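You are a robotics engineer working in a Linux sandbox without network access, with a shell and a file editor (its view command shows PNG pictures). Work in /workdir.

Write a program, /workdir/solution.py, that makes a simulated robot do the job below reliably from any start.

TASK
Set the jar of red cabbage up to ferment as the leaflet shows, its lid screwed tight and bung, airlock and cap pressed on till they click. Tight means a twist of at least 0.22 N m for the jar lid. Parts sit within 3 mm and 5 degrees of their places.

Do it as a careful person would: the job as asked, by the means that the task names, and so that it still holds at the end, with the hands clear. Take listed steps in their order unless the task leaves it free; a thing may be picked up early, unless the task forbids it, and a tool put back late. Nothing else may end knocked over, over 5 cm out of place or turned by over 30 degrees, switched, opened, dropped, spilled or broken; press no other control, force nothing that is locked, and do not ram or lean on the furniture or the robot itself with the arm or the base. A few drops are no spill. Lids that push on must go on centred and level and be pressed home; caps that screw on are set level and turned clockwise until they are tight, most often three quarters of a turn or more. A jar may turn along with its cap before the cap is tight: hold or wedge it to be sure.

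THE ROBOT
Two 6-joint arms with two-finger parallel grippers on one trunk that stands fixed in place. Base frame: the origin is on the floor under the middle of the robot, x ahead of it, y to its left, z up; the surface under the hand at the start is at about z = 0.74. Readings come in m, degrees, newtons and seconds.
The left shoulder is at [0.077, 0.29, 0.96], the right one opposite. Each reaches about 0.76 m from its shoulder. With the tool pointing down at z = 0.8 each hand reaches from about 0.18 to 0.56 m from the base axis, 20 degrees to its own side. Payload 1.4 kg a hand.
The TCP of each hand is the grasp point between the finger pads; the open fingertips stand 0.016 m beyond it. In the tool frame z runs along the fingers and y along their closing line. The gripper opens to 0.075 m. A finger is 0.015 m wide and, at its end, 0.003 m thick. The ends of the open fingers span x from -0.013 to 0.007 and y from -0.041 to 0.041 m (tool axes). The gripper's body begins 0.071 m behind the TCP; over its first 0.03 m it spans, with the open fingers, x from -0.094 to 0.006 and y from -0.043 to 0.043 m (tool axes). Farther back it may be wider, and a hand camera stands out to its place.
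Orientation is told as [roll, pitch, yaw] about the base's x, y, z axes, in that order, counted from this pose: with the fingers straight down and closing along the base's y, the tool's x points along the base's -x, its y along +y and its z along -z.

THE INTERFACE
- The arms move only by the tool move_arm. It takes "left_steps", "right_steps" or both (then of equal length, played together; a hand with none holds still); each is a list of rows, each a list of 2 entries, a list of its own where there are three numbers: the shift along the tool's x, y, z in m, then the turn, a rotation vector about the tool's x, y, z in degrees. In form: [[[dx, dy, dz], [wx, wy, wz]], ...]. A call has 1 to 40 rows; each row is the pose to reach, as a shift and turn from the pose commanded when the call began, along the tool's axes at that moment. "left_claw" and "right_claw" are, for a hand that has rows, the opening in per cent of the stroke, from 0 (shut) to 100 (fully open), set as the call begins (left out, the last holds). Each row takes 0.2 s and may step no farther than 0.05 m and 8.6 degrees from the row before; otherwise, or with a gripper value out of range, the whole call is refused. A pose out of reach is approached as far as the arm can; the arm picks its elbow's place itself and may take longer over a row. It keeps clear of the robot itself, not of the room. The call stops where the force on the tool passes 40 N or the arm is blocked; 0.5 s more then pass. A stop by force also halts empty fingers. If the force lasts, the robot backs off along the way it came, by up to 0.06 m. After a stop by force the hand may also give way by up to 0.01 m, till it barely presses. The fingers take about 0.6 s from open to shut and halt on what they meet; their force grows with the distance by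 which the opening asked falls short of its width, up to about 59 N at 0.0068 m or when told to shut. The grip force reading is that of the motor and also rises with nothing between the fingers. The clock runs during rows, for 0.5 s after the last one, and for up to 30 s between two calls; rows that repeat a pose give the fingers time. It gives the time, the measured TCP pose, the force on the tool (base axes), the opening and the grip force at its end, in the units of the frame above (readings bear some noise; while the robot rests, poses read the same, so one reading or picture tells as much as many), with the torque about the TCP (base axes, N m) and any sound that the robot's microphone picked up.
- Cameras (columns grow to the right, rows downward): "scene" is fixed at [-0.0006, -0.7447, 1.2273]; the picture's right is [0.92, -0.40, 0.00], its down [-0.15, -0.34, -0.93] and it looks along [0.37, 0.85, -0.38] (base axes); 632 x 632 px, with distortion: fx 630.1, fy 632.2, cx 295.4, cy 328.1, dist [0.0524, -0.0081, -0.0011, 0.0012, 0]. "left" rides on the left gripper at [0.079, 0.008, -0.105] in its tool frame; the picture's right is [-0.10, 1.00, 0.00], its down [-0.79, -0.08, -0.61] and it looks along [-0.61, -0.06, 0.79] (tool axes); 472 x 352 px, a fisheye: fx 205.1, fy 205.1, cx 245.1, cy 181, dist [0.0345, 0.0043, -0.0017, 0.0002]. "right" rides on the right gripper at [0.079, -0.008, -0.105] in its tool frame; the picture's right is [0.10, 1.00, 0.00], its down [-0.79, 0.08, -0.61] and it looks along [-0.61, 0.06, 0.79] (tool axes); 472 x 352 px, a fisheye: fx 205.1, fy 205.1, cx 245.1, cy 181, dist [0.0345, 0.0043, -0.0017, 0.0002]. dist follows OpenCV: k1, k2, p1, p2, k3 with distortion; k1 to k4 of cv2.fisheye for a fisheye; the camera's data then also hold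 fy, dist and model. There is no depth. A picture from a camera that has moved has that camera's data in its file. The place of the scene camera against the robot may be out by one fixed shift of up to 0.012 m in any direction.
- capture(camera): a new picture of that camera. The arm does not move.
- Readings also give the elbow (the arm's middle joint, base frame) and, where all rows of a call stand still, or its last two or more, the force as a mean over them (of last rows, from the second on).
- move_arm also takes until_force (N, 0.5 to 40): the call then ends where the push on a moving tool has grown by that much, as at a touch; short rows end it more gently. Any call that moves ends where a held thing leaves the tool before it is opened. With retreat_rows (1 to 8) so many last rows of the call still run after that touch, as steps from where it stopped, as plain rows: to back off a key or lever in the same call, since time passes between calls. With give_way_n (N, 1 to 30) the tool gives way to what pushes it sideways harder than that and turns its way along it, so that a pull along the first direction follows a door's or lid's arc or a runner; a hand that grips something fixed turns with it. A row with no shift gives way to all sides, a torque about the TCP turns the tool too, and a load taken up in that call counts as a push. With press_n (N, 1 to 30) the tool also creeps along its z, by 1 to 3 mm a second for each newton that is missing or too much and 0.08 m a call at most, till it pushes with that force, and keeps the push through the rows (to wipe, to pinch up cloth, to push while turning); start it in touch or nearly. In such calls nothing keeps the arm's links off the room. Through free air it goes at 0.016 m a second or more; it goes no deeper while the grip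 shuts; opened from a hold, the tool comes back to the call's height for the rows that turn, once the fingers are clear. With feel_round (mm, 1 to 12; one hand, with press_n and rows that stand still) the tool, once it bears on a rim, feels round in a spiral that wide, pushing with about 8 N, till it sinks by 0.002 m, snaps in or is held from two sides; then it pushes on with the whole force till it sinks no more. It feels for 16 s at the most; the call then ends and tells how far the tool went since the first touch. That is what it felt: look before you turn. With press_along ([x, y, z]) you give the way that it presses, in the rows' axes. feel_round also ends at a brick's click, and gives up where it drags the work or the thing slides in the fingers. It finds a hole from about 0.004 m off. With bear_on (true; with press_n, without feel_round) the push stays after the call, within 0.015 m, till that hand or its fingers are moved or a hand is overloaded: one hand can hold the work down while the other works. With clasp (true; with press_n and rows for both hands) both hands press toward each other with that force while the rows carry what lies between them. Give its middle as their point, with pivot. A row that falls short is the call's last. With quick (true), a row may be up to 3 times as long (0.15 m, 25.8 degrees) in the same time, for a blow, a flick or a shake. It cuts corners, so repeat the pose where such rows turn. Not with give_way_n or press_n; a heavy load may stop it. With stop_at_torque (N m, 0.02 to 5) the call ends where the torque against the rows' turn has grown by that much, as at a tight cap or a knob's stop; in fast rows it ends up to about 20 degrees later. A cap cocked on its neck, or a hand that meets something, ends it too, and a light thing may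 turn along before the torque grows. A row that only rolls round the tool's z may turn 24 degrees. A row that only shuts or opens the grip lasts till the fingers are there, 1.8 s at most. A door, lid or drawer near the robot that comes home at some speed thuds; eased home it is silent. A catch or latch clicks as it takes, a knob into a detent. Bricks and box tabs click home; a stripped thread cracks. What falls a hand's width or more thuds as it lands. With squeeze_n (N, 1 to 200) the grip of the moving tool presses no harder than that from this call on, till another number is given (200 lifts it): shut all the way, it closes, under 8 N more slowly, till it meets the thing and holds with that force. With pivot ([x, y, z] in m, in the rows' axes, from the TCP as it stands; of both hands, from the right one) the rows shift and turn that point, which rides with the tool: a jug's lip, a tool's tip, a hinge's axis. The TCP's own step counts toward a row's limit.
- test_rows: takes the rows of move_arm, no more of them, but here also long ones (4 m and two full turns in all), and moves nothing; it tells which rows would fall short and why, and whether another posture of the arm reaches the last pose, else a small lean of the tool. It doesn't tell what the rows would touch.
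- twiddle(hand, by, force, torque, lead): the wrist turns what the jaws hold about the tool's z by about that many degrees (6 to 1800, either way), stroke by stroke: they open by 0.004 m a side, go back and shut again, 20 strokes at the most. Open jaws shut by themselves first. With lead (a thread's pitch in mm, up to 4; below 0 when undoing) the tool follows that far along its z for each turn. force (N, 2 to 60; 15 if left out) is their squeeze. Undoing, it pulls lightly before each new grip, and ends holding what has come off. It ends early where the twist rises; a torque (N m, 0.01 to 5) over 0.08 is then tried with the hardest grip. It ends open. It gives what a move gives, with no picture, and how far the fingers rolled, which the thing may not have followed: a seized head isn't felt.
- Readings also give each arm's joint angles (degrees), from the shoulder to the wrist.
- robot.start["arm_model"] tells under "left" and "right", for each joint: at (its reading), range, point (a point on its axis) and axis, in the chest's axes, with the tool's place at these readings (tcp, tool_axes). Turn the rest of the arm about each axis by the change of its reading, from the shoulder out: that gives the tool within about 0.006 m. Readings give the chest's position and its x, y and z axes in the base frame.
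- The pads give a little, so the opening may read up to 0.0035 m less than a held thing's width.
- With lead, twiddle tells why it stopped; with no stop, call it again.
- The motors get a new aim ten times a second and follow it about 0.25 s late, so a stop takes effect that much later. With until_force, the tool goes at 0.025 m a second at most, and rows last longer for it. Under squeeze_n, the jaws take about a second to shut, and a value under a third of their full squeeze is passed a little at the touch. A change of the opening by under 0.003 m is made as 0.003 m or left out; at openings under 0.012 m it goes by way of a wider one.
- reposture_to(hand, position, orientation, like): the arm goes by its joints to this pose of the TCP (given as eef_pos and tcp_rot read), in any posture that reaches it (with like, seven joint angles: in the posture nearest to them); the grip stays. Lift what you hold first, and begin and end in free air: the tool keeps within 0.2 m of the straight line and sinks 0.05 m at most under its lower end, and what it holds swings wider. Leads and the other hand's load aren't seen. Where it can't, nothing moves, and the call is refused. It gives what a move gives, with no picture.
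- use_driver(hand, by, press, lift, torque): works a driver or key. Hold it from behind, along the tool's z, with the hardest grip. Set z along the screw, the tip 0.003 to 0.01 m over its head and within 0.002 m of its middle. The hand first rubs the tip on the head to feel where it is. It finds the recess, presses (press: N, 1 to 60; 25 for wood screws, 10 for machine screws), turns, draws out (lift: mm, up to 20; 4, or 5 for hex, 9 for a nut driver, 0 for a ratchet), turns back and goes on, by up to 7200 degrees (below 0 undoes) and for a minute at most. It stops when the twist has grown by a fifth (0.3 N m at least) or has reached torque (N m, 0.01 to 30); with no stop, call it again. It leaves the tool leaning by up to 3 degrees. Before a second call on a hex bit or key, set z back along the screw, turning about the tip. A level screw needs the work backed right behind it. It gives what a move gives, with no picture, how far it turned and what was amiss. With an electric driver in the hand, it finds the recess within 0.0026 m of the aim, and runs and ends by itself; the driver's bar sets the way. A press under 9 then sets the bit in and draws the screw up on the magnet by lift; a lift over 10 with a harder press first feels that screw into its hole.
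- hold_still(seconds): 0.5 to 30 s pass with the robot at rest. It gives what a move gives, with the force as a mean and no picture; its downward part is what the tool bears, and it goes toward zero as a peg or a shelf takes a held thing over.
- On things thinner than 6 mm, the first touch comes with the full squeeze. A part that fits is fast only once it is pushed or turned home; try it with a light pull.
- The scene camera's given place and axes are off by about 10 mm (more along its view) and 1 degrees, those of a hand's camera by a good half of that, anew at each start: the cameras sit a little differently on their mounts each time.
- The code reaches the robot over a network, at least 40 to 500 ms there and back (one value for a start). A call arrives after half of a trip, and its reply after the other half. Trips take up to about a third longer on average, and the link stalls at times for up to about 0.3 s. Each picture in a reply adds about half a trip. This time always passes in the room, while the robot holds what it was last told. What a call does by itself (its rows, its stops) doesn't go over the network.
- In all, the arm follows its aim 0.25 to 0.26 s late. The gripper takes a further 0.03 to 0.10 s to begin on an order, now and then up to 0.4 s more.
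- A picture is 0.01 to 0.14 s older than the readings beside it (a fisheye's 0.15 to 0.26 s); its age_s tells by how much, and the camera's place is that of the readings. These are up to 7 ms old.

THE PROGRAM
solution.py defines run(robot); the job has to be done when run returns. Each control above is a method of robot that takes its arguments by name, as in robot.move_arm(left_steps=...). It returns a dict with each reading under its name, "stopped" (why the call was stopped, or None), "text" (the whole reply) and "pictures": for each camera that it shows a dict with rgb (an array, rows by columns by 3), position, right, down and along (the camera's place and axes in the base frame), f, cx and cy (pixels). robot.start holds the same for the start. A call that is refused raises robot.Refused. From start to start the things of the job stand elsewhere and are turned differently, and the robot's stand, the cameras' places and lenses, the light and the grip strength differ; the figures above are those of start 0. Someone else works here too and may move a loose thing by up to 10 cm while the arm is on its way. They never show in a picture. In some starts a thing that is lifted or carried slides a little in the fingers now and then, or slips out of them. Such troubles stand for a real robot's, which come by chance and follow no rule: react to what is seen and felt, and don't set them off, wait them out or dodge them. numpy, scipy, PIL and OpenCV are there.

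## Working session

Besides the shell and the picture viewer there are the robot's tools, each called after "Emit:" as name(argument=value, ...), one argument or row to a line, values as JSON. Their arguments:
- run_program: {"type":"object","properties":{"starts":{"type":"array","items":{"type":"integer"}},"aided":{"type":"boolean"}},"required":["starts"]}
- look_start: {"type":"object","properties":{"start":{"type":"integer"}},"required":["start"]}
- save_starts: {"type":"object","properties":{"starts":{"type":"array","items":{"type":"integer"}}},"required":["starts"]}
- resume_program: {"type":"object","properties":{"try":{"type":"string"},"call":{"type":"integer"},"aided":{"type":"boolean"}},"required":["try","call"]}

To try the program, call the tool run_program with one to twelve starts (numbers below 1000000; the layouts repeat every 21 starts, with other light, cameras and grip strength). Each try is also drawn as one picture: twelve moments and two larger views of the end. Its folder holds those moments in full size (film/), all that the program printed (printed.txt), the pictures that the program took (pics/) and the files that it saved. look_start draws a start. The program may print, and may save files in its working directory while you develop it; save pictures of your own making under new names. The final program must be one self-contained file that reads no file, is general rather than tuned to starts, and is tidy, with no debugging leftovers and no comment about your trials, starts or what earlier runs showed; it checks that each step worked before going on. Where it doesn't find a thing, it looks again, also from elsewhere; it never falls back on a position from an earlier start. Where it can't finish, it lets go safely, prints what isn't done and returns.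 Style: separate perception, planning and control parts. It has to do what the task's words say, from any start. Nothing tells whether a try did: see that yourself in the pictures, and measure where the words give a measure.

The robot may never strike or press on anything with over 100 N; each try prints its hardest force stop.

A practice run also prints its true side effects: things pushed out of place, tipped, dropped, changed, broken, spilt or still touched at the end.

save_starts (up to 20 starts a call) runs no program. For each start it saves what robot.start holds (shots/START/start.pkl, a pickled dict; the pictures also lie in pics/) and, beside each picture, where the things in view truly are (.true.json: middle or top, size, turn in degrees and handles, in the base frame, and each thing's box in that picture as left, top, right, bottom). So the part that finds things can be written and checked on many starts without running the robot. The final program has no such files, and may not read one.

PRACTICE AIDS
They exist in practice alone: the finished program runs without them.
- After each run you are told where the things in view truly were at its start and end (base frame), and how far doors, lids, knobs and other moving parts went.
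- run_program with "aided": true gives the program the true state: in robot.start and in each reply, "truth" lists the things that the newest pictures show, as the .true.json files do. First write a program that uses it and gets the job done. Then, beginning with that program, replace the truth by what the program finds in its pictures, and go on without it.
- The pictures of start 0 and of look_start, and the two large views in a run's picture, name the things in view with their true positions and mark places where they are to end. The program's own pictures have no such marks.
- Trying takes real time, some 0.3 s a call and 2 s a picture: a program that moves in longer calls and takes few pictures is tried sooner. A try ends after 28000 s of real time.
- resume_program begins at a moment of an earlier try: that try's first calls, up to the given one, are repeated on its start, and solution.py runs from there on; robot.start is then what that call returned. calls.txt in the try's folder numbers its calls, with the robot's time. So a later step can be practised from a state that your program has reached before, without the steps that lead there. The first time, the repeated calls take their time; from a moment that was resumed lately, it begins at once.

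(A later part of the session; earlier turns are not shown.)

```bash
cd /workdir; ls; wc -l src/*; ls runs 2>/dev/null | tail -20
```

```text
dev
pics
runs
shots
solution.py
src
start0
    18 src/00_head.py
   227 src/10_geometry.py
   348 src/20_vision.py
   318 src/25_world.py
   139 src/28_survey.py
   412 src/30_planning.py
   203 src/40_control.py
   588 src/50_task.py
  2253 total
034_start48
034_start52
034_start54
034_start57
034_start58
034_start60
034_start61
034_start62
035_start64
035_start65
035_start67
035_start68
035_start69
035_start73
035_start75
035_start76
035_start78
035_start80
035_start82
035_start83
```

```bash
cd /workdir; cat src/50_task.py
```

```text
# =============================================================================
# The task
# =============================================================================

# Poses to survey the table from, for the left arm: bearing and distance from its base, height, twist, tilt.
SURVEY_POSES = np.array([(-35, 0.22, 1.03, -30, 0), (-25, 0.30, 1.04, 0, 10), (-10, 0.40, 1.05, 35, 25),
                         (10, 0.28, 1.03, -40, 8), (30, 0.22, 1.03, 0, 5), (60, 0.30, 1.03, -30, 7),
                         (75, 0.28, 1.02, 10, 5)])
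# What is added to them from one search to the next, so that each looks from elsewhere.
SURVEY_CHANGES = np.array([(0, 0, 0, 0, 0), (-8, 0.04, 0.01, 15, 8), (12, 0.06, 0.02, -20, 15),
                           (-12, 0.0, -0.03, -25, 5)])

# What each part goes onto, and heights of its bottom over the table: where it first meets that,
# where it has surely gone in, where the hand must be able to take it, and where it ends.
Fit = namedtuple("Fit", "base entry inside lowest rest")
FITS = {
    "grid": Fit("jar", 0.150, 0.140, 0.100, 0.100),
    "weight 1": Fit("grid", 0.146, 0.136, 0.134, 0.104),
    "weight 2": Fit("grid", 0.146, 0.136, 0.134, 0.120),
    "lid": Fit("jar", 0.150, 0.1465, 0.1385, 0.1385),
    "bung": Fit("lid", 0.1715, 0.1685, 0.157, 0.157),
    "airlock": Fit("bung", 0.187, 0.181, 0.165, 0.165),
    "float": Fit("airlock", 0.245, 0.235, 0.230, 0.198),
    "cap": Fit("airlock", 0.245, 0.241, 0.232, 0.232),
}
PUSH_FITS, TIGHT_AT_ENTRY = ("bung", "airlock", "cap"), ("bung", "airlock")
STANDOFF = 0.022
# How much farther from the hand's camera than it looks the middle of the jar is, and that of any other base.
JAR_BIAS, BASE_BIAS = 0.9 * MM, 0.4 * MM
# Where a part is aimed, ahead of and beside that middle, one try after another till it goes in.
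# Most are short of it, since the soft wrist lets a part slide ahead once it touches.
AIMS = MM * np.array([(-0.7, 0), (-2, 0), (-1.2, 1.7), (-1.2, -1.7), (1, 0), (-3.5, 0), (0.5, 2), (0.5, -2)])
ATTEMPTS = 7
TUG_FORCE, HARDEST_PUSH = 3, 32
THREAD_PITCH, THREAD_TURN = 0.004, 720 * DEG
CLOSING_TORQUE, TIGHT_TORQUE = 0.12, 0.37
LID_LIFT = 0.008


def survey_joints(side, bearing, distance, height, twist, tilt):
    bearing, twist = MIRROR[side] * bearing * DEG, MIRROR[side] * twist * DEG
    place = np.r_[ARM_BASE[side][:2] + distance * np.array([np.cos(bearing), np.sin(bearing)]), height]
    return solve_joints(side, pose(hand_rotation(bearing + twist, tilt * DEG), place))


def is_gripped(kind, width):
    return 0.75 * GRIPS[kind].width - 2 * MM < width < GRIPS[kind].width + 3 * MM


class Job:
    def __init__(self, robot):
        self.world = World()
        self.rig = Rig(robot, self.world)
        self.first = self.rig.moment_of({side: robot.start["pictures"][side] for side in SIDES})
        self.stack, self.fastened, self.lost, self.searched = ["jar"], set(), set(), set()
        self.cameras, self.searches, self.handicaps = SIDES, 0, Counter()

    # ---- looking

    def scan(self):
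        """Pictures of the table from several poses of each free hand."""
        rig, moments = self.rig, []
        free = [side for side in SIDES if self.world.held_by(side) is None]
        for side in free[::-1][:len(free) - 1]:
            rig.park(side)
        for side in free:
            for values in SURVEY_POSES + SURVEY_CHANGES[self.searches % len(SURVEY_CHANGES)]:
                q = survey_joints(side, *values)
                if joint_room(q) > 0 and rig.room(side).clearance(q)[0] > 0.02:
                    rig.travel(side, q, STROKE)
                    moments.append(rig.capture(side))
            rig.park(side)
        self.searches += 1
        return moments

    def survey(self):
        rig, world = self.rig, self.world
        moments = [self.first] + self.scan()
        for side in SIDES:
            views = [moment.views[side] for moment in moments if side in moment.views]
            world.mounts[side] = calibrate_mount(views, rig.width(side), rig.given_mounts[side])
        build_map(world, moments)
        self.locate(moments)

    def loose_things(self):
        """The things that should be standing or lying on the table."""
        taken = self.stack[1:] + [self.world.held_by(side) for side in SIDES]
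        return [name for name in ("jar",) + PARTS if name not in taken]

    def inspect(self, name):
        """Pictures of a thing on the table from close by and from several sides."""
        rig, thing, moments = self.rig, self.world.things[name], []
        for heading in np.array([-70, 0, 70]) * DEG:
            if plan := plan_close_view(self.world, middle_of(thing.kind, thing.pose), heading):
                side, hand = plan
                with suppress(Trouble):
                    rig.park(other_side(side))
                    rig.go(side, hand, STROKE)
                    moments.append(rig.capture(side))
                    self.world.aim_views(moments[-1])
        return moments

    def relocate(self, name, moments):
        """Put a loose thing where the pictures show it, if they do; returns whether they did."""
        world = self.world
        T = find_on_table(world, name, [view for moment in moments for view in moment.views.values()])
        if T is not None and name == "jar" and name in world.things:
            world.slide(self.stack, 10 * MM, (T - world.things[name].pose)[:3, 3] * [1, 1, 0])
        elif T is not None:
            world.put(name, T, spread_on_table(T, 10))
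        return T is not None

    def locate(self, moments):
        """Find the loose things that are lost, or that these pictures don't show where they were thought to be."""
        for name in self.loose_things():
            toppled = name in TOPPLING and name in self.lost
            if toppled or sum(moment.shows(name) for moment in moments) < 2:
                if self.relocate(name, moments) and name in TOPPLING:
                    moments = moments + self.inspect(name)
                    self.relocate(name, moments)
        self.world.observe(moments)
        self.lost = {name for name in self.loose_things() if not any(moment.shows(name) for moment in moments)}

    def find(self, name):
        """Search the table if anything has been lost from sight; this part and the jar have to turn up."""
        needed = {name, "jar"}
        if self.lost & needed or self.lost - self.searched:
            moments = self.scan()
            self.searched |= self.lost
            self.world.observe(moments)
            self.locate(moments)
        if self.lost & needed:
            raise Trouble(f"the {min(self.lost & needed)} can't be found")

    def seek_fallen(self, name):
        """Look on the table for a part that has been left on the jar and doesn't show there."""
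        moments = self.scan()
        self.world.observe(moments)
        if self.relocate(name, moments):
            self.stack.remove(name)
            self.lost.add(name)
            self.world.set_looks(name, self.world.things[name].kind)
            raise Trouble(f"the {name} has fallen off the jar")

    def look(self, *cameras):
        """Take pictures and refine the estimates, allowing for a slide of what the hands hold."""
        world = self.world
        moment = self.rig.capture(*(cameras or self.cameras))
        for side, view in moment.views.items():
            if name := world.held_by(side):
                world.follow_slide(name, view, GRIPS[world.things[name].kind].height)
        world.observe([moment])
        self.lost.update(name for name in self.loose_things()[1:] if moment.misses(name))
        return moment

    def sight(self, name, deviation, *cameras, share=0.45):
        """Look, and make sure that a thing is about where it was thought to be."""
        group = self.stack if name in self.stack else [name]
        self.world.slide(group, deviation)
        moment = self.look(*cameras)
        name = group[0]
        self.lost.discard(name)
        if any(moment.shows(member, share) for member in group):
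            return
        doubtful = name not in self.searched and (name != "jar" or moment.misses(name))
        if doubtful or self.world.has_moved(name, moment):
            self.lost.add(name)
            raise Trouble(f"the {name} isn't where it was")

    def post_observer(self, side, name):
        """Have the other hand's camera watch a part's place from the side, if it can."""
        rig, other, fit = self.rig, other_side(side), FITS[name]
        rig.opening[other] = STROKE
        view = plan_view(rig.room(other), self.seat(name, fit.entry)[:3, 3],
                         heading_of(rig.tool(side)[:3, 1]) + np.pi / 2, 0 if name in PARTS[4:] else fit.entry)
        self.cameras = (side,)
        if view is not None:
            with suppress(Unreachable):
                rig.go(other, view, STROKE)
                self.cameras = SIDES

    # ---- picking up

    def seat(self, name, height, base=None):
        """Pose of a part at this height over the middle of what it goes onto, or of another base."""
        base = self.world.things[base or FITS[name].base]
        return standing(carry(base.pose, UP * height_of(base.kind)), TABLE_Z + height)

    def lifts(self, name):
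        fit = FITS[name]
        return np.linspace(0, fit.entry + STANDOFF - fit.lowest, 3)

    def close_in(self, name, side, hand, opening):
        """Bring a hand down to its pose at a thing, by sight."""
        rig, thing = self.rig, self.world.things[name]
        hold = inverse(thing.pose) @ hand
        lift = UP * pick_lift(thing.kind, thing.pose)
        rig.park(other_side(side))
        rig.go(side, shifted(hand, lift), opening)
        self.sight(name, 4 * MM, side, share=0.7 if name in TOPPLING else 0.45)
        if joint_room(self.world.joints_for(side, thing.pose @ hold)) < -2 * DEG:
            raise Unreachable(side, f"the {name} is harder to reach than it seemed")
        rig.line(side, shifted(thing.pose @ hold, lift / 3))
        self.sight(name, 0.0, side, share=0.3)
        self.searched.discard(name)
        rig.settle(side, thing.pose @ hold, 1.2 * MM)

    def grasp(self, name, side, hand):
        thing = self.world.things[name]
        grip = GRIPS[thing.kind]
        self.close_in(name, side, hand, open_width(thing.kind, thing.pose))
        if not is_gripped(thing.kind, self.rig.shut(side, grip.squeeze)):
            raise Trouble(f"the fingers missed the {name}")
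        if name in self.stack:
            self.stack.remove(name)
        else:
            thing.resting = thing.pose
        self.world.grip(name, side, self.rig.q, grip.height)

    def tug(self, name):
        """Pull a thing over the table to where it can be gripped."""
        rig, world, thing = self.rig, self.world, self.world.things[name]
        plan = plan_tug(world, name)
        if plan is None:
            raise Trouble(f"the {name} is out of reach")
        side, hand, opening, twist = plan
        self.close_in(name, side, hand, opening)
        hand, force = rig.tool(side), np.zeros(3)
        if opening:
            rig.shut(side, TUG_FORCE)
        else:
            hand, force = shifted(hand, -HOOK_GAP * UP), -TUG_FORCE * UP
        path = [nudged(hand, share * twist) for share in np.r_[np.zeros(4), np.linspace(0, 1, 20)]]
        rig.lead(side, [rig.loaded_joints(side, T, FINGERTIP, force) for T in path])
        rig.open(side, opening)
        world.put(name, path[-1] @ inverse(hand) @ thing.pose, spread_on_table(thing.pose, 10))
        rig.lead(side, rig.way_to(side, world.joints_for(side, shifted(path[-1], 0.04 * UP))))
        self.sight(name, 0.0, side)

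    def take(self, name):
        """Get a part into a hand in such a way that it can be fitted."""
        for _ in range(4):
            thing = self.world.things[name]
            plan = plan_pick(self.world, name, self.seat(name, FITS[name].lowest), self.lifts(name), self.handicaps)
            if plan is None:
                self.tug(name)
                continue
            lift = pick_lift(thing.kind, thing.pose)
            self.grasp(name, plan.side, plan.hand)
            self.withdraw(plan.side, lift)
            self.look(plan.side)
            if plan.relay is None:
                return
            self.put_down(name, plan.relay)
        raise Trouble(f"the {name} can't be gripped in a useful way")

    # ---- carrying and putting down

    def hand_for(self, name, seat):
        """Tool pose near the present one at which a held thing is on the seat."""
        now = self.rig.pose_of(name)
        return pose(swing(now[:3, 2], seat[:3, 2]) @ now[:3, :3], seat[:3, 3]) @ inverse(self.world.things[name].pose)

    def hover(self, name, seat, lifts):
        """The easiest tool pose that has a held thing over a seat by the last of the lifts; None if there is none."""
        thing = self.world.things[name]
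        hand = plan_place(self.rig.room(thing.holder, laden=False), thing.pose, seat, lifts)
        return None if hand is None else shifted(hand, UP * lifts[-1])

    def release(self, name, deviations, rest=None):
        thing = self.world.things[name]
        side = thing.holder
        self.world.let_go(name, self.rig.q, deviations, rest)
        self.rig.open(side, GRIPS[thing.kind].width + 2 * RELEASE_PLAY)

    def withdraw(self, side, height=0.04):
        self.rig.line(side, shifted(self.rig.tool(side), UP * height))

    def put_down(self, name, *wishes):
        """Put a held thing on the table: at a pose wished for, else where it was, else at any free place.

        A part that is laid on its side may tip as the fingers open, and so is looked at closely.
        """
        rig, thing = self.rig, self.world.things[name]
        side = thing.holder
        for spot in chain(wishes, [thing.resting], relay_spots(self.world, name, thing.resting)):
            if (hand := self.hover(name, spot, (0.004, 0.04))) is not None:
                break
        else:
            raise Trouble(f"there is no place for the {name}")
        rig.go(side, hand)
        self.look(side)
        rig.line(side, self.hand_for(name, shifted(spot, 5 * MM * UP)))
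        rig.line(side, self.hand_for(name, shifted(spot, -1 * MM * UP)))
        self.release(name, spread_on_table(spot, 3), spot)
        self.withdraw(side, pick_lift(thing.kind, spot))
        if name in TOPPLING and is_lying(spot):
            moments = self.inspect(name)
            self.relocate(name, moments)
            self.world.observe(moments)
        else:
            self.sight(name, 0.0, side)

    def over_seat(self, name):
        """Tool pose that has a held part over its place. If it is held too badly for that, it is put down."""
        hand = self.hover(name, self.seat(name, FITS[name].lowest), self.lifts(name))
        if hand is None:
            side = self.world.things[name].holder
            self.put_down(name)
            raise Unreachable(side, f"the {name} can't be fitted as it was held")
        return hand

    def bring(self, name):
        """Carry a part over the jar, stopping short of it to see that it is still there."""
        rig, side = self.rig, self.world.things[name].holder
        hand = self.over_seat(name)
        short = shifted(hand, 0.04 * UP - 0.07 * outward(side, hand))
        rig.go(side, short if np.isfinite(rig.room(side).strain(short)) else hand)
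        self.sight("jar", 4 * MM, side)
        rig.go(side, self.over_seat(name))
        self.post_observer(side, name)
        self.sight("jar", 2 * MM)

    # ---- fitting

    def offset(self, name, base=None):
        """Where the bottom of a part is: sideways from its place, and over the table."""
        return self.rig.pose_of(name)[:3, 3] - self.seat(name, 0, base)[:3, 3]

    def aim(self, name, base, ahead=0.0, beside=0.0):
        """The shift, from the middle of a base as it looks, to a point near its true middle."""
        heading = heading_of(self.rig.tool(self.world.things[name].holder)[:3, 1]) - np.pi / 2
        return rot_z(heading) @ [ahead + (JAR_BIAS if base == "jar" else BASE_BIAS), beside, 0]

    def line_up(self, name, height, base, aim):
        """Hold a part upright at this height and off the middle of a base by aim, correcting by sight."""
        rig, thing = self.rig, self.world.things[name]
        for tolerance in np.linspace(0.7, 1.1, 5):
            goal = shifted(self.seat(name, height, base), aim)
            rig.settle(thing.holder, self.hand_for(name, goal), point=thing.pose[:3, 3])
            if thing.kind == "weight" and height < FITS[name].entry:
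                self.world.slide(self.stack[1:], 1.5 * MM)
            self.look()
            tilt = angle_between(rig.pose_of(name)[:3, 2], UP)
            if length((self.offset(name, base) - aim)[:2]) < tolerance * MM and tilt < 1.2 * tolerance * DEG:
                break

    def is_in(self, name):
        """Look whether a held part has gone into its place all round."""
        self.look()
        offset, tilt = self.offset(name), angle_between(self.rig.pose_of(name)[:3, 2], UP)
        high_side = offset[2] + SHAPES[self.world.things[name].kind][0][0] * max(tilt - 3 * DEG, 0)
        return length(offset[:2]) < 6 * MM and high_side < (FITS[name].entry + FITS[name].inside) / 2 + 0.3 * MM

    def enter(self, name):
        """Line a held part up over its place and lower it till it has gone in."""
        rig, fit, thing = self.rig, FITS[name], self.world.things[name]
        rig.sounds = ""
        for ahead, beside in AIMS:
            aim = self.aim(name, fit.base, ahead, beside)
            self.line_up(name, fit.entry + 4.5 * MM, fit.base, aim)
            goal = shifted(self.seat(name, fit.inside - 1.5 * MM), aim)
            rig.line(thing.holder, self.hand_for(name, goal), step=3 * MM)
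            if self.is_in(name):
                return
            if name in TIGHT_AT_ENTRY:
                rig.press(thing.holder, thing.pose[:3, 3], 3, self.offset(name)[2] - fit.inside + 1 * MM)
                if self.is_in(name):
                    return
            self.withdraw(thing.holder, 6 * MM)
            self.world.loosen(name, IN_HAND_SPREAD, GRIPS[thing.kind].height)
        self.withdraw(thing.holder)
        self.put_down(name)
        raise Trouble(f"the {name} doesn't go in")

    def lower(self, name):
        """Take a part that has gone in as far down as the fingers have room, and centre it there.

        A weight is centred in the jar, and so draws the grid there by its stem. As its hole has some play,
        the second weight is held a little to the far side of wherever the first has come to lie.
        """
        rig, world, fit = self.rig, self.world, FITS[name]
        thing = world.things[name]
        base = "jar" if thing.kind == "weight" else fit.base
        aim = self.aim(name, base)
        if name == "weight 2":
            aim[:2] -= np.clip(0.6 * (self.offset("weight 1", base) - aim)[:2], -1 * MM, 1 * MM)
        room = rig.room(thing.holder, laden=False)
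        room.opening = GRIPS[thing.kind].width + 2 * RELEASE_PLAY
        heights = np.arange(max(self.offset(name)[2], fit.rest + 2 * MM), fit.rest + 1.5 * MM, -1 * MM)
        hands = np.array([self.hand_for(name, self.seat(name, height)) for height in heights])
        q = world.joints_for(thing.holder, hands)
        free = ((room.clearance(q) > 2 * MM) & (joint_room(q) > 0)) | (heights > fit.lowest - 1.5 * MM)
        lowest = np.cumprod(free).sum() - 1
        rig.line(thing.holder, hands[lowest], step=6 * MM)
        self.line_up(name, heights[lowest], base, aim)

    def leave(self, name, height):
        """Let go of a part that stays on the jar at this height, and take the hand away."""
        world, fit = self.world, FITS[name]
        side = world.things[name].holder
        self.release(name, spread(1, 1, 1))
        world.attach(name, fit.base, height, spread(0.5, 1, 0.5))
        self.stack.append(name)
        self.withdraw(side, max(0.04, fit.entry - fit.lowest))

    def press_home(self, name):
        """Press a held part down till it clicks or the arm can do no more, and let go of it."""
        rig, thing, rest = self.rig, self.world.things[name], FITS[name].rest
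        rig.shut(thing.holder, 40)
        force = rig.press(thing.holder, thing.pose[:3, 3], HARDEST_PUSH, self.offset(name)[2] - rest + 5 * MM)
        if not rig.snapped() and not self.is_in(name):
            raise Trouble(f"the {name} has slipped off its seat")
        if rig.snapped() or force >= HARDEST_PUSH:
            self.fastened.add(name)
        self.leave(name, rest if name in self.fastened else max(self.offset(name)[2], rest))

    def press_again(self, name):
        plan = plan_press(self.world, name)
        if plan is None:
            raise Trouble(f"the {name} can't be gripped again")
        self.grasp(name, plan.side, plan.hand)
        self.rig.sounds = ""
        self.press_home(name)
        self.post_observer(plan.side, name)
        if name not in self.fastened:
            raise Trouble(f"the {name} didn't click")

    # ---- the lid

    def on_knob(self, heading, tilt, rise=0.0):
        lid = self.world.things["lid"].pose
        return standing(lid[:2, 3], lid[2, 3] + rise) @ hand_on("lid", heading, tilt)

    def turn_lid(self, stroke, torques):
        """One clockwise stroke, which adds its readings to torques. Returns whether the lid is tight.

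        Once the twist rises, the hand bears down on the jar so that this doesn't turn along.
        """
        rig, (side, tilt, first, last) = self.rig, stroke
        heading, twist = first, 0.0

        def rise(heading):
            return THREAD_PITCH * (heading - first) / (2 * np.pi)

        while heading > last + 1 * DEG and twist < TIGHT_TORQUE:
            closing = twist > CLOSING_TORQUE
            sweep = min(heading - last, (15 if not closing else 3 if twist < 0.3 else 2) * DEG)
            path = [rig.loaded_joints(side, self.on_knob(a, tilt, rise(a)), GRASP_POINT, -UP * (12 if closing else 3))
                    for a in np.linspace(heading, heading - sweep, 4)]
            rig.lead(side, rig.way_to(side, path[0]) + path[1:])
            heading -= sweep
            torques.append(rig.reply[side + "_ft_torque"][2])
            twist = min(torques[-1] - np.median(torques), np.inf if closing else TIGHT_TORQUE - 0.01)
        tight = twist >= TIGHT_TORQUE
        unloaded = self.on_knob(heading + 3 * DEG * tight, tilt, rise(heading))
        rig.lead(side, rig.way_to(side, self.world.joints_for(side, unloaded)))
        rig.open(side, KNOB_OPENING)
        self.world.slide(["lid"], 0.0, UP * rise(heading))
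        return tight

    def screw_lid(self):
        rig, world = self.rig, self.world
        stroke = plan_stroke(world, self.seat("lid", FITS["lid"].rest))
        if stroke is None:
            raise Trouble("no hand can turn the lid")
        side, tilt, first, last = stroke
        rig.park(other_side(side))
        rig.go(side, self.on_knob(first, tilt, 0.03), KNOB_OPENING)
        self.sight("lid", 4 * MM, side)
        rig.line(side, self.on_knob(first, tilt, LID_LIFT))
        torques = [0.0] * 3
        for _ in range(int(1.4 * THREAD_TURN / (first - last)) + 2):
            world.loosen("lid", spread(0.1, 1.5, 0.1))
            self.sight("lid", 2 * MM, side)
            rig.settle(side, self.on_knob(first, tilt), 1.2 * MM)
            if not is_gripped("lid", rig.shut(side, GRIPS["lid"].squeeze)):
                raise Trouble("the fingers missed the lid's knob")
            if self.turn_lid(stroke, torques):
                self.fastened.add("lid")
                self.withdraw(side)
                return self.post_observer(side, "lid")
            self.withdraw(side, LID_LIFT)
            headings = np.linspace(last, first, int((first - last) / (6 * DEG)) + 2)
            rig.follow(side, world.joints_for(side, self.on_knob(headings, tilt, LID_LIFT)))
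        raise Trouble("the lid doesn't get tight")

    # ---- the steps

    def check(self, name):
        """Make sure by eye that a part sits on the jar, low enough and level."""
        world, fit = self.world, FITS[name]
        if name == "float":
            world.set_looks(name, "sunk float")
        world.slide(self.stack, 2 * MM)
        if fit.base == "grid":
            world.slide(self.stack[1:], 2 * MM)
        world.attach(name, fit.base, fit.rest, spread(0.5 if name in self.fastened else 1.5, 3, 2))
        seen = self.look().shows(name)
        high, tilt = self.offset(name)[2] - fit.rest, angle_between(world.things[name].pose[:3, 2], UP)
        if seen and (high > 3 * MM or tilt > 5 * DEG):
            self.fastened.discard(name)
            raise Trouble(f"the {name} sits {high / MM:.0f} mm high and {tilt / DEG:.0f} degrees askew")
        if not seen and name not in self.fastened:
            self.seek_fallen(name)
        world.attach(name, fit.base, fit.rest, spread(0.3 if name in self.fastened else 1.0, 0.5, 0.3))
        if name in ("weight 2", "float"):
            for hidden in ("grid", "weight 1", "weight 2", name):
                world.set_looks(hidden)

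    def fit(self, name):
        """Do what is left to do for one part."""
        self.find(name)
        if name in self.stack and name not in self.fastened and not self.look().shows(name):
            self.seek_fallen(name)
        if name not in self.stack:
            if self.world.things[name].holder is None:
                self.take(name)
            self.bring(name)
            self.enter(name)
            if name in PUSH_FITS:
                self.press_home(name)
            elif name == "lid":
                self.leave(name, FITS[name].inside)
            else:
                self.lower(name)
                self.leave(name, FITS[name].rest)
        if name == "lid" and name not in self.fastened:
            self.screw_lid()
        if name in PUSH_FITS and name not in self.fastened:
            self.press_again(name)
        self.check(name)

    def note_slip(self, name):
        """A part has left the fingers: right over its place it has probably dropped in, elsewhere it is lost."""
        if length(self.offset(name)[:2]) < 5 * MM:
            self.leave(name, FITS[name].inside)
        else:
            self.world.let_go(name, self.rig.q, spread(1, 1, 1), standing((0, 0)))
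            self.lost.add(name)

    def recover(self):
        """Get both hands into free air, and note what they have lost."""
        rig, world = self.rig, self.world
        for side in SIDES:
            with suppress(Trouble):
                rig.relax(side)
                name = world.held_by(side)
                if name and not is_gripped(world.things[name].kind, rig.width(side)):
                    self.note_slip(name)
                if world.held_by(side) is None and rig.opening[side] == 0:
                    rig.open(side, min(rig.width(side) + 0.016, STROKE))
                if rig.room(side).clearance(rig.q[side])[0] < 0.03:
                    self.withdraw(side, 0.05)

    def complete(self, name):
        self.searched, self.handicaps = set(), Counter()
        for _ in range(ATTEMPTS):
            try:
                return self.fit(name)
            except Trouble as trouble:
                print(f"Fitting the {name}: {trouble}.")
                if isinstance(trouble, Unreachable):
                    self.handicaps[trouble.side] += 0.7
                self.recover()
        raise Trouble(f"the {name} could not be fitted")

    def finish(self):
        """Put down what the hands still hold and take them away from the work."""
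        for side in SIDES * 3:
            try:
                if name := self.world.held_by(side):
                    self.put_down(name)
                self.rig.park(side)
            except Trouble:
                self.recover()


def run(robot):
    job, left = Job(robot), list(PARTS)
    try:
        job.survey()
        while left:
            job.complete(left[0])
            left.pop(0)
    except Exception as trouble:
        print(f"Giving up ({trouble}). Not fitted: {', '.join(left)}.")
    job.finish()
```

```bash
cd /workdir; cat src/00_head.py src/25_world.py
```

```text
"""Set a jar of red cabbage up to ferment, as its leaflet shows.

Order: pressing grid, two weights, lid (screwed tight), bung, airlock, float, cap.

The file has five parts: geometry, perception, planning, control and the task.
Lengths are in metres and angles in radians unless a name says otherwise.
"""
from collections import Counter, namedtuple
from contextlib import suppress
from functools import partial
from itertools import chain, product

import cv2
import numpy as np
from scipy.sparse.csgraph import dijkstra
from scipy.spatial import ConvexHull
from scipy.spatial.transform import Rotation

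# An arm's errors: joint offsets, give under its own weight, shift of its base, nudge of its tool.
ARM_ERROR_MEAN = np.r_[np.zeros(6), np.array([0.04, 0.1, 0.4, 0.8]) * DEG, np.zeros(9)]
ARM_ERROR_SPREAD = np.r_[np.array([0.6, 1, 2, 3, 1, 2.5]) * DEG, np.array([0.06, 0.3, 0.5, 0.7]) * DEG,
                         np.array([15, 2.5, 5]) * MM, [0.7 * MM] * 3, [0.3 * DEG] * 3]
PLAY_SPREAD = np.repeat([1.0 * MM, 0.6 * DEG], 3)
IN_HAND_SPREAD = np.r_[np.array([1, 0.3, 1]) * MM, np.array([0.4, 1.5, 0.4]) * DEG]
DEPTH_SPREAD = 2.5 * MM
SLIDES, SLIDE_TURNS = np.arange(-9, 10) * MM, np.arange(-14, 15, 2) * DEG
EDGE_SLACK = {"cabbage": 0.5, "airlock": 0.4, "sunk float": 0.4, "grid": 0.25, "jar": 0.25}
SHAPE_SLACK, HELD_GIVE = 0.1 * MM, 1.0
FOUND_SHARE = {"cabbage": 0.25, "airlock": 0.3, "sunk float": 0.3}


def spread(across, height, tilt_degrees, yaw_degrees=0.01):
    """Standard deviations of a pose, from millimetres and degrees."""
    return np.r_[np.array([across, across, height]) * MM,
                 np.array([tilt_degrees, tilt_degrees, yaw_degrees]) * DEG]


def spread_on_table(T, across):
    """Standard deviations of the pose T of a thing that rests on the table; lying, it may be turned."""
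    return spread(across, 0.3, 0.3, 1.5 * across if is_lying(T) else 0.01)


class Thing:
    """A thing of the job. Its pose is in the base frame, or in the tool of the hand that holds it.

    looks names the outlines by which it is measured in pictures; resting is where it was picked from.
    """

    def __init__(self, kind, T):
        self.kind, self.pose, self.resting, self.holder = kind, T, T, None
        self.looks = {"jar": ("cabbage", "jar"), "stand": ()}.get(kind, (kind,))


class Moment:
    """Pictures taken while both arms stood still at the joint readings q."""

    def __init__(self, q, views):
        self.q, self.views = q, views
        self.counts = {}

    def shares(self, name):
        """For each outline of a thing: its kind, how many of its points were in sight and how many were found."""
        return [(kind, *counts) for (_, other, kind), counts in self.counts.items() if other == name]

    def shows(self, name, share=0.45):
        """Whether some picture shows this share of a thing's outline; less is asked of what is seen through glass."""
        return any(found >= max(15, FOUND_SHARE.get(kind, share) * expected)
                   for kind, expected, found in self.shares(name))

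    def misses(self, name):
        """Whether the pictures should have shown a thing well, and don't."""
        expected, found = np.sum([(0, 0)] + [share[1:] for share in self.shares(name)], 0)
        return expected > 60 and found < 0.1 * expected


class World:
    """Estimates of the things' poses and of the robot's own errors, with one joint covariance."""

    def __init__(self):
        self.errors = {side: ARM_ERROR_MEAN.copy() for side in SIDES}
        self.play = {side: np.zeros(6) for side in SIDES}
        self.mounts, self.things, self.slots = {}, {}, {}
        self.covariance = np.zeros((0, 0))
        self.leaflet, self.table_borders = None, None
        for side in SIDES:
            self._reset_slot(side, ARM_ERROR_SPREAD)

    def _reset_slot(self, name, deviations):
        if name not in self.slots:
            self.slots[name] = np.arange(len(deviations)) + len(self.covariance)
            self.covariance = np.pad(self.covariance, (0, len(deviations)))
        slot = self.slots[name]
        self.covariance[slot, :] = self.covariance[:, slot] = 0
        self.covariance[slot, slot] = deviations ** 2

    def put(self, name, T, deviations, holder=None):
        """Forget what was known about a thing's pose and start from T."""
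        thing = self.things.setdefault(name, Thing(name.split()[0], T))
        thing.pose, thing.holder = T, holder
        self._reset_slot(name, deviations)

    def loosen(self, name, deviations, height=0.0):
        """Allow for a shift of a thing and a turn about the point of its axis at this height."""
        lever = np.eye(6)
        lever[:3, 3:] = skew(height * self.things[name].pose[:3, 2])
        self.covariance[np.ix_(self.slots[name], self.slots[name])] += lever * deviations ** 2 @ lever.T

    def grip(self, name, side, q, height):
        """A thing is now in a hand, whose pads have centred it and set it square."""
        T = inverse(self.tool(side, q[side])) @ self.things[name].pose
        held_point = carry(T, UP * height) * [1, 0, 1]
        R = swing(T[:3, 2], T[:3, 2] * [1, 0, 1]) @ T[:3, :3]
        self.put(name, pose(R, held_point - height * R[:, 2]), np.full(6, 1e-4), side)
        self.loosen(name, IN_HAND_SPREAD, height)
        slot = self.slots[name][:3]
        self.covariance[np.ix_(slot, slot)] += np.outer(*[DEPTH_SPREAD * self.sight_line(side)] * 2)

    def let_go(self, name, q, deviations, rest=None):
        """A thing has left the hand; rest is the pose whose height and turn it has settled in."""
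        T = self.pose_of(name, q)
        self.put(name, T if rest is None else pose(rest[:3, :3], np.r_[T[:2, 3], rest[2, 3]]), deviations)

    def attach(self, name, base, height, deviations):
        """A thing now stands on the axis of another one, at this height over the table."""
        self.put(name, standing(self.things[base].pose[:2, 3], TABLE_Z + height), deviations)
        own, other = self.slots[name][:2], self.slots[base][:2]
        self.covariance[own, :] += self.covariance[other, :]
        self.covariance[:, own] += self.covariance[:, other]

    def slide(self, names, deviation, shift=0.0):
        """Some things have moved together, by shift give or take a sideways deviation."""
        for name in names:
            self.things[name].pose = shifted(self.things[name].pose, shift)
        for axis in (0, 1):
            slots = [self.slots[name][axis] for name in names]
            self.covariance[np.ix_(slots, slots)] += deviation ** 2

    def set_looks(self, name, *looks):
        self.things[name].looks = looks

    def held_by(self, side):
        return next((name for name, thing in self.things.items() if thing.holder == side), None)

    def joint_errors(self, side, q):
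        errors = self.errors[side]
        return errors[:6] + np.r_[0, errors[6:10], 0] * gravity_torques(side, q)

    def tool(self, side, q):
        """True pose of the tool when the joints read q."""
        errors = self.errors[side]
        T = forward(side, q + self.joint_errors(side, q)) @ nudged(np.eye(4), errors[13:])
        return nudged(shifted(T, errors[10:13]), self.play[side])

    def joints_for(self, side, T):
        """Joint readings at which the tool is truly at T."""
        errors = self.errors[side]
        T = shifted(nudged(T, -self.play[side]), -errors[10:13]) @ inverse(nudged(np.eye(4), errors[13:]))
        q = true_q = solve_joints(side, T)
        for _ in range(3):
            q = true_q - self.joint_errors(side, q)
        straight = true_q[..., 2:3] < STRAIGHT_ELBOW - 5 * DEG
        return np.where(straight, true_q, q)

    def pose_of(self, name, q):
        thing = self.things[name]
        return thing.pose if thing.holder is None else self.tool(thing.holder, q[thing.holder]) @ thing.pose

    def aim_views(self, moment):
        """Give each picture of a moment the pose that the present estimates say it has."""
        for camera, view in moment.views.items():
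            view.pose = self.tool(camera, moment.q[camera]) @ self.mounts[camera]

    def absorb(self, moments, measure, reaches, keep=True):
        """Fit the estimates to what measure(moment, camera, poses, reach) finds in the pictures.

        measure returns {name: function of the thing's pose in the camera giving normal equations}.
        The pictures are measured anew for each reach. With keep false the covariance stays as it was.
        """
        size = len(self.covariance)
        prior = np.zeros((size + 12 * len(moments),) * 2)
        scale = np.sqrt(np.diag(self.covariance))
        prior[:size, :size] = np.linalg.inv(self.covariance / np.outer(scale, scale)) / np.outer(scale, scale)
        prior[size:, size:] = np.diag(np.tile(PLAY_SPREAD, 2 * len(moments)) ** -2.0)
        before = (dict(self.errors), {name: thing.pose for name, thing in self.things.items()})
        plays = size + np.arange(12 * len(moments)).reshape(-1, 2, 6)
        x = np.zeros(len(prior))
        for reach in reaches:
            slopes = [{side: self._tool_slopes(side, m.q[side]) for side in SIDES} for m in moments]
            terms = {}
            for _ in range(3):
                H, g = prior.copy(), prior @ x
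                for i, moment in enumerate(moments):
                    self.play = dict(zip(SIDES, x[plays[i]]))
                    self.aim_views(moment)
                    tools = {side: self.tool(side, moment.q[side]) for side in SIDES}
                    poses = {name: thing.pose if thing.holder is None else tools[thing.holder] @ thing.pose
                             for name, thing in self.things.items()}
                    for camera, view in moment.views.items():
                        local = {name: inverse(view.pose) @ T for name, T in poses.items()}
                        if (i, camera) not in terms:
                            terms[i, camera] = measure(moment, camera, local, reach)
                        for name, equations in terms[i, camera].items():
                            A = self._pose_slopes(name, poses[name], camera, view, tools, slopes[i], plays[i], len(x))
                            information, pull = equations(local[name])
                            H += A.T @ information @ A
                            g += A.T @ pull
                x = x - np.linalg.solve(H, g)
                self._apply(before, x)
        for i, moment in enumerate(moments):
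            self.play = dict(zip(SIDES, x[plays[i]]))
            self.aim_views(moment)
        if keep:
            scale = np.sqrt(np.diag(H))
            self.covariance = (np.linalg.inv(H / np.outer(scale, scale)) / np.outer(scale, scale))[:size, :size]

    def _apply(self, before, x):
        errors, poses = before
        self.errors = {side: errors[side] + x[self.slots[side]] for side in SIDES}
        for name, thing in self.things.items():
            thing.pose = nudged(poses[name], x[self.slots[name]])

    def _tool_slopes(self, side, q):
        """How the true tool pose is nudged by each of the arm's errors."""
        tool, joints = forward(side, q + self.errors[side][:6]), jacobian(side, q + self.errors[side][:6])
        give = (joints * gravity_torques(side, q))[:, 1:5]
        return np.c_[joints, give, np.eye(6)[:, :3], np.kron(np.eye(2), tool[:3, :3])]

    def _pose_slopes(self, name, T, camera, view, tools, slopes, plays, size):
        """How a thing's pose in a camera is nudged by each unknown."""
        def lever(origin):
            return np.block([[np.eye(3), -skew(T[:3, 3] - origin)], [np.zeros((3, 3)), np.eye(3)]])

        A = np.zeros((6, size))
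        holder = self.things[name].holder
        A[:, self.slots[name]] = np.kron(np.eye(2), tools[holder][:3, :3] if holder else np.eye(3))
        for side, sign in ((holder, 1), (camera, -1)):
            if side is not None:
                A[:, self.slots[side]] += sign * lever(tools[side][:3, 3]) @ slopes[side]
                A[:, plays[SIDES.index(side)]] += sign * lever(tools[side][:3, 3])
        return np.kron(np.eye(2), view.pose[:3, :3].T) @ A

    def observe(self, moments, reaches=(12, 6, 3, 2)):
        """Refine everything from the outlines in the pictures; each moment keeps what it showed."""
        def measure(moment, camera, local, reach):
            view, terms = moment.views[camera], {}
            for name, T in local.items():
                thing, sightings = self.things[name], []
                own_reach, give = (min(reach, 3), HELD_GIVE) if thing.holder == camera else (reach, 0.0)
                for kind in thing.looks:
                    search = EdgeSearch(view, kind, T, own_reach, self._screens(name, kind, local), own_reach <= 3)
                    expected, found = moment.counts[camera, name, kind] = search.counts
                    edges = search.edges()
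                    if len(edges.points) >= 10 and (found > 0.2 * expected or thing.holder):
                        sightings.append((kind, edges))
                if sightings:
                    terms[name] = outline_equations(view, sightings, own_reach, give)
            return terms

        self.absorb(moments, measure, reaches)

    def follow_slide(self, name, view, height):
        """Find how a held thing has slid and turned about the point of its axis at this height, if at all.

        A slide along the camera's line of sight hardly shows, so that is only allowed for.
        """
        thing = self.things[name]
        back, sight = inverse(self.mounts[thing.holder]), self.sight_line(thing.holder)
        aside, depth, turn = (values.ravel() for values in np.meshgrid(SLIDES, SLIDES[::3], SLIDE_TURNS))
        extents = np.hypot(aside, 0.04 * turn)
        shifts, turns = np.outer(aside, np.cross(sight, [0, 1, 0])), np.outer(turn, [0, 1, 0])
        slid = 0.0
        for _ in range(3):
            twists = np.c_[shifts + np.cross(height * thing.pose[:3, 2], turns), turns]
            search = EdgeSearch(view, thing.kind, back @ thing.pose, 18, by_contrast=True)
            slopes = edge_slopes(view, search.expected, back @ thing.pose) @ np.kron(np.eye(2), back[:3, :3])
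            support = search.support(twists @ slopes.T + np.outer(depth, slopes[:, :3] @ sight))
            best = np.argmax(support - 0.1 * (extents > 0.1 * MM) - 0.012 * np.hypot(extents, depth) / MM)
            if extents[best] < 0.1 * MM:
                break
            thing.pose, slid = nudged(thing.pose, twists[best]), slid + extents[best]
        self.loosen(name, IN_HAND_SPREAD * (0.3 + min(slid / MM, 3)), height)

    def sight_line(self, side):
        """The direction, in the tool, in which a hand's camera sees what the fingers hold."""
        return unit(self.mounts[side][:3, 3] * [-1, 0, -1])

    def has_moved(self, name, moment):
        """Whether a picture bears out some other place of a thing on the table far better than the present one."""
        view = next(iter(moment.views.values()))
        local = {other: inverse(view.pose) @ self.pose_of(other, moment.q) for other in self.things}

        def support(x, y):
            local[name] = inverse(view.pose) @ shifted(self.things[name].pose, (x, y, 0))
            return sum(EdgeSearch(view, kind, local[name], 5, self._screens(name, kind, local)).counts[1]
                       for kind in self.things[name].looks)

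        steps = np.arange(-0.1, 0.101, 0.01)
        return max(support(x, y) for x in steps for y in steps) > 1.6 * support(0, 0) + 10

    def _screens(self, name, kind, local):
        """Shapes and poses of the things that may hide a thing from the camera, and from how far behind it.

        One of the same colour hides its outline from behind as well.
        """
        middle = middle_of(kind, local[name])
        for other, T in local.items():
            other_kind = blob_kind(other)
            if (other == name and kind != "jar") or (kind == "sunk float" and other == "airlock"):
                continue
            centre = middle_of(other_kind, T)
            if angle_between(centre, middle) < 0.08 / length(centre) + 0.08 / length(middle):
                yield SHAPES[other_kind], T, -2 * MM
                if other != name and COLOURS[self.things[other].kind][0] == COLOURS[kind][0]:
                    yield np.add(SHAPES[self.things[other].kind], np.array([2, -2, 2]) * MM), T, 1.0


def outline_equations(view, sightings, reach, give):
    def equations(T):
        shape_slack = SHAPE_SLACK * view.focal[0] / length(T[:3, 3])
        parts = [edge_information(view, edges, T, reach / 2.5, np.hypot(EDGE_SLACK.get(kind, 0.15), shape_slack), give)
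                 for kind, edges in sightings]
        return sum(part[0] for part in parts), sum(part[1] for part in parts)
    return equations


def blob_equations(view, name, pixel, tolerance):
    """Normal equations that draw the middle of a thing to a pixel."""
    kind = blob_kind(name)
    edges = Edges(np.tile(UP * blob_height(kind), (2, 1)), np.tile(pixel, (2, 1)), np.eye(2))
    return lambda T: edge_information(view, edges, T, tolerance)


def blob_kind(name):
    return "cabbage" if name == "jar" else name.split()[0]
```

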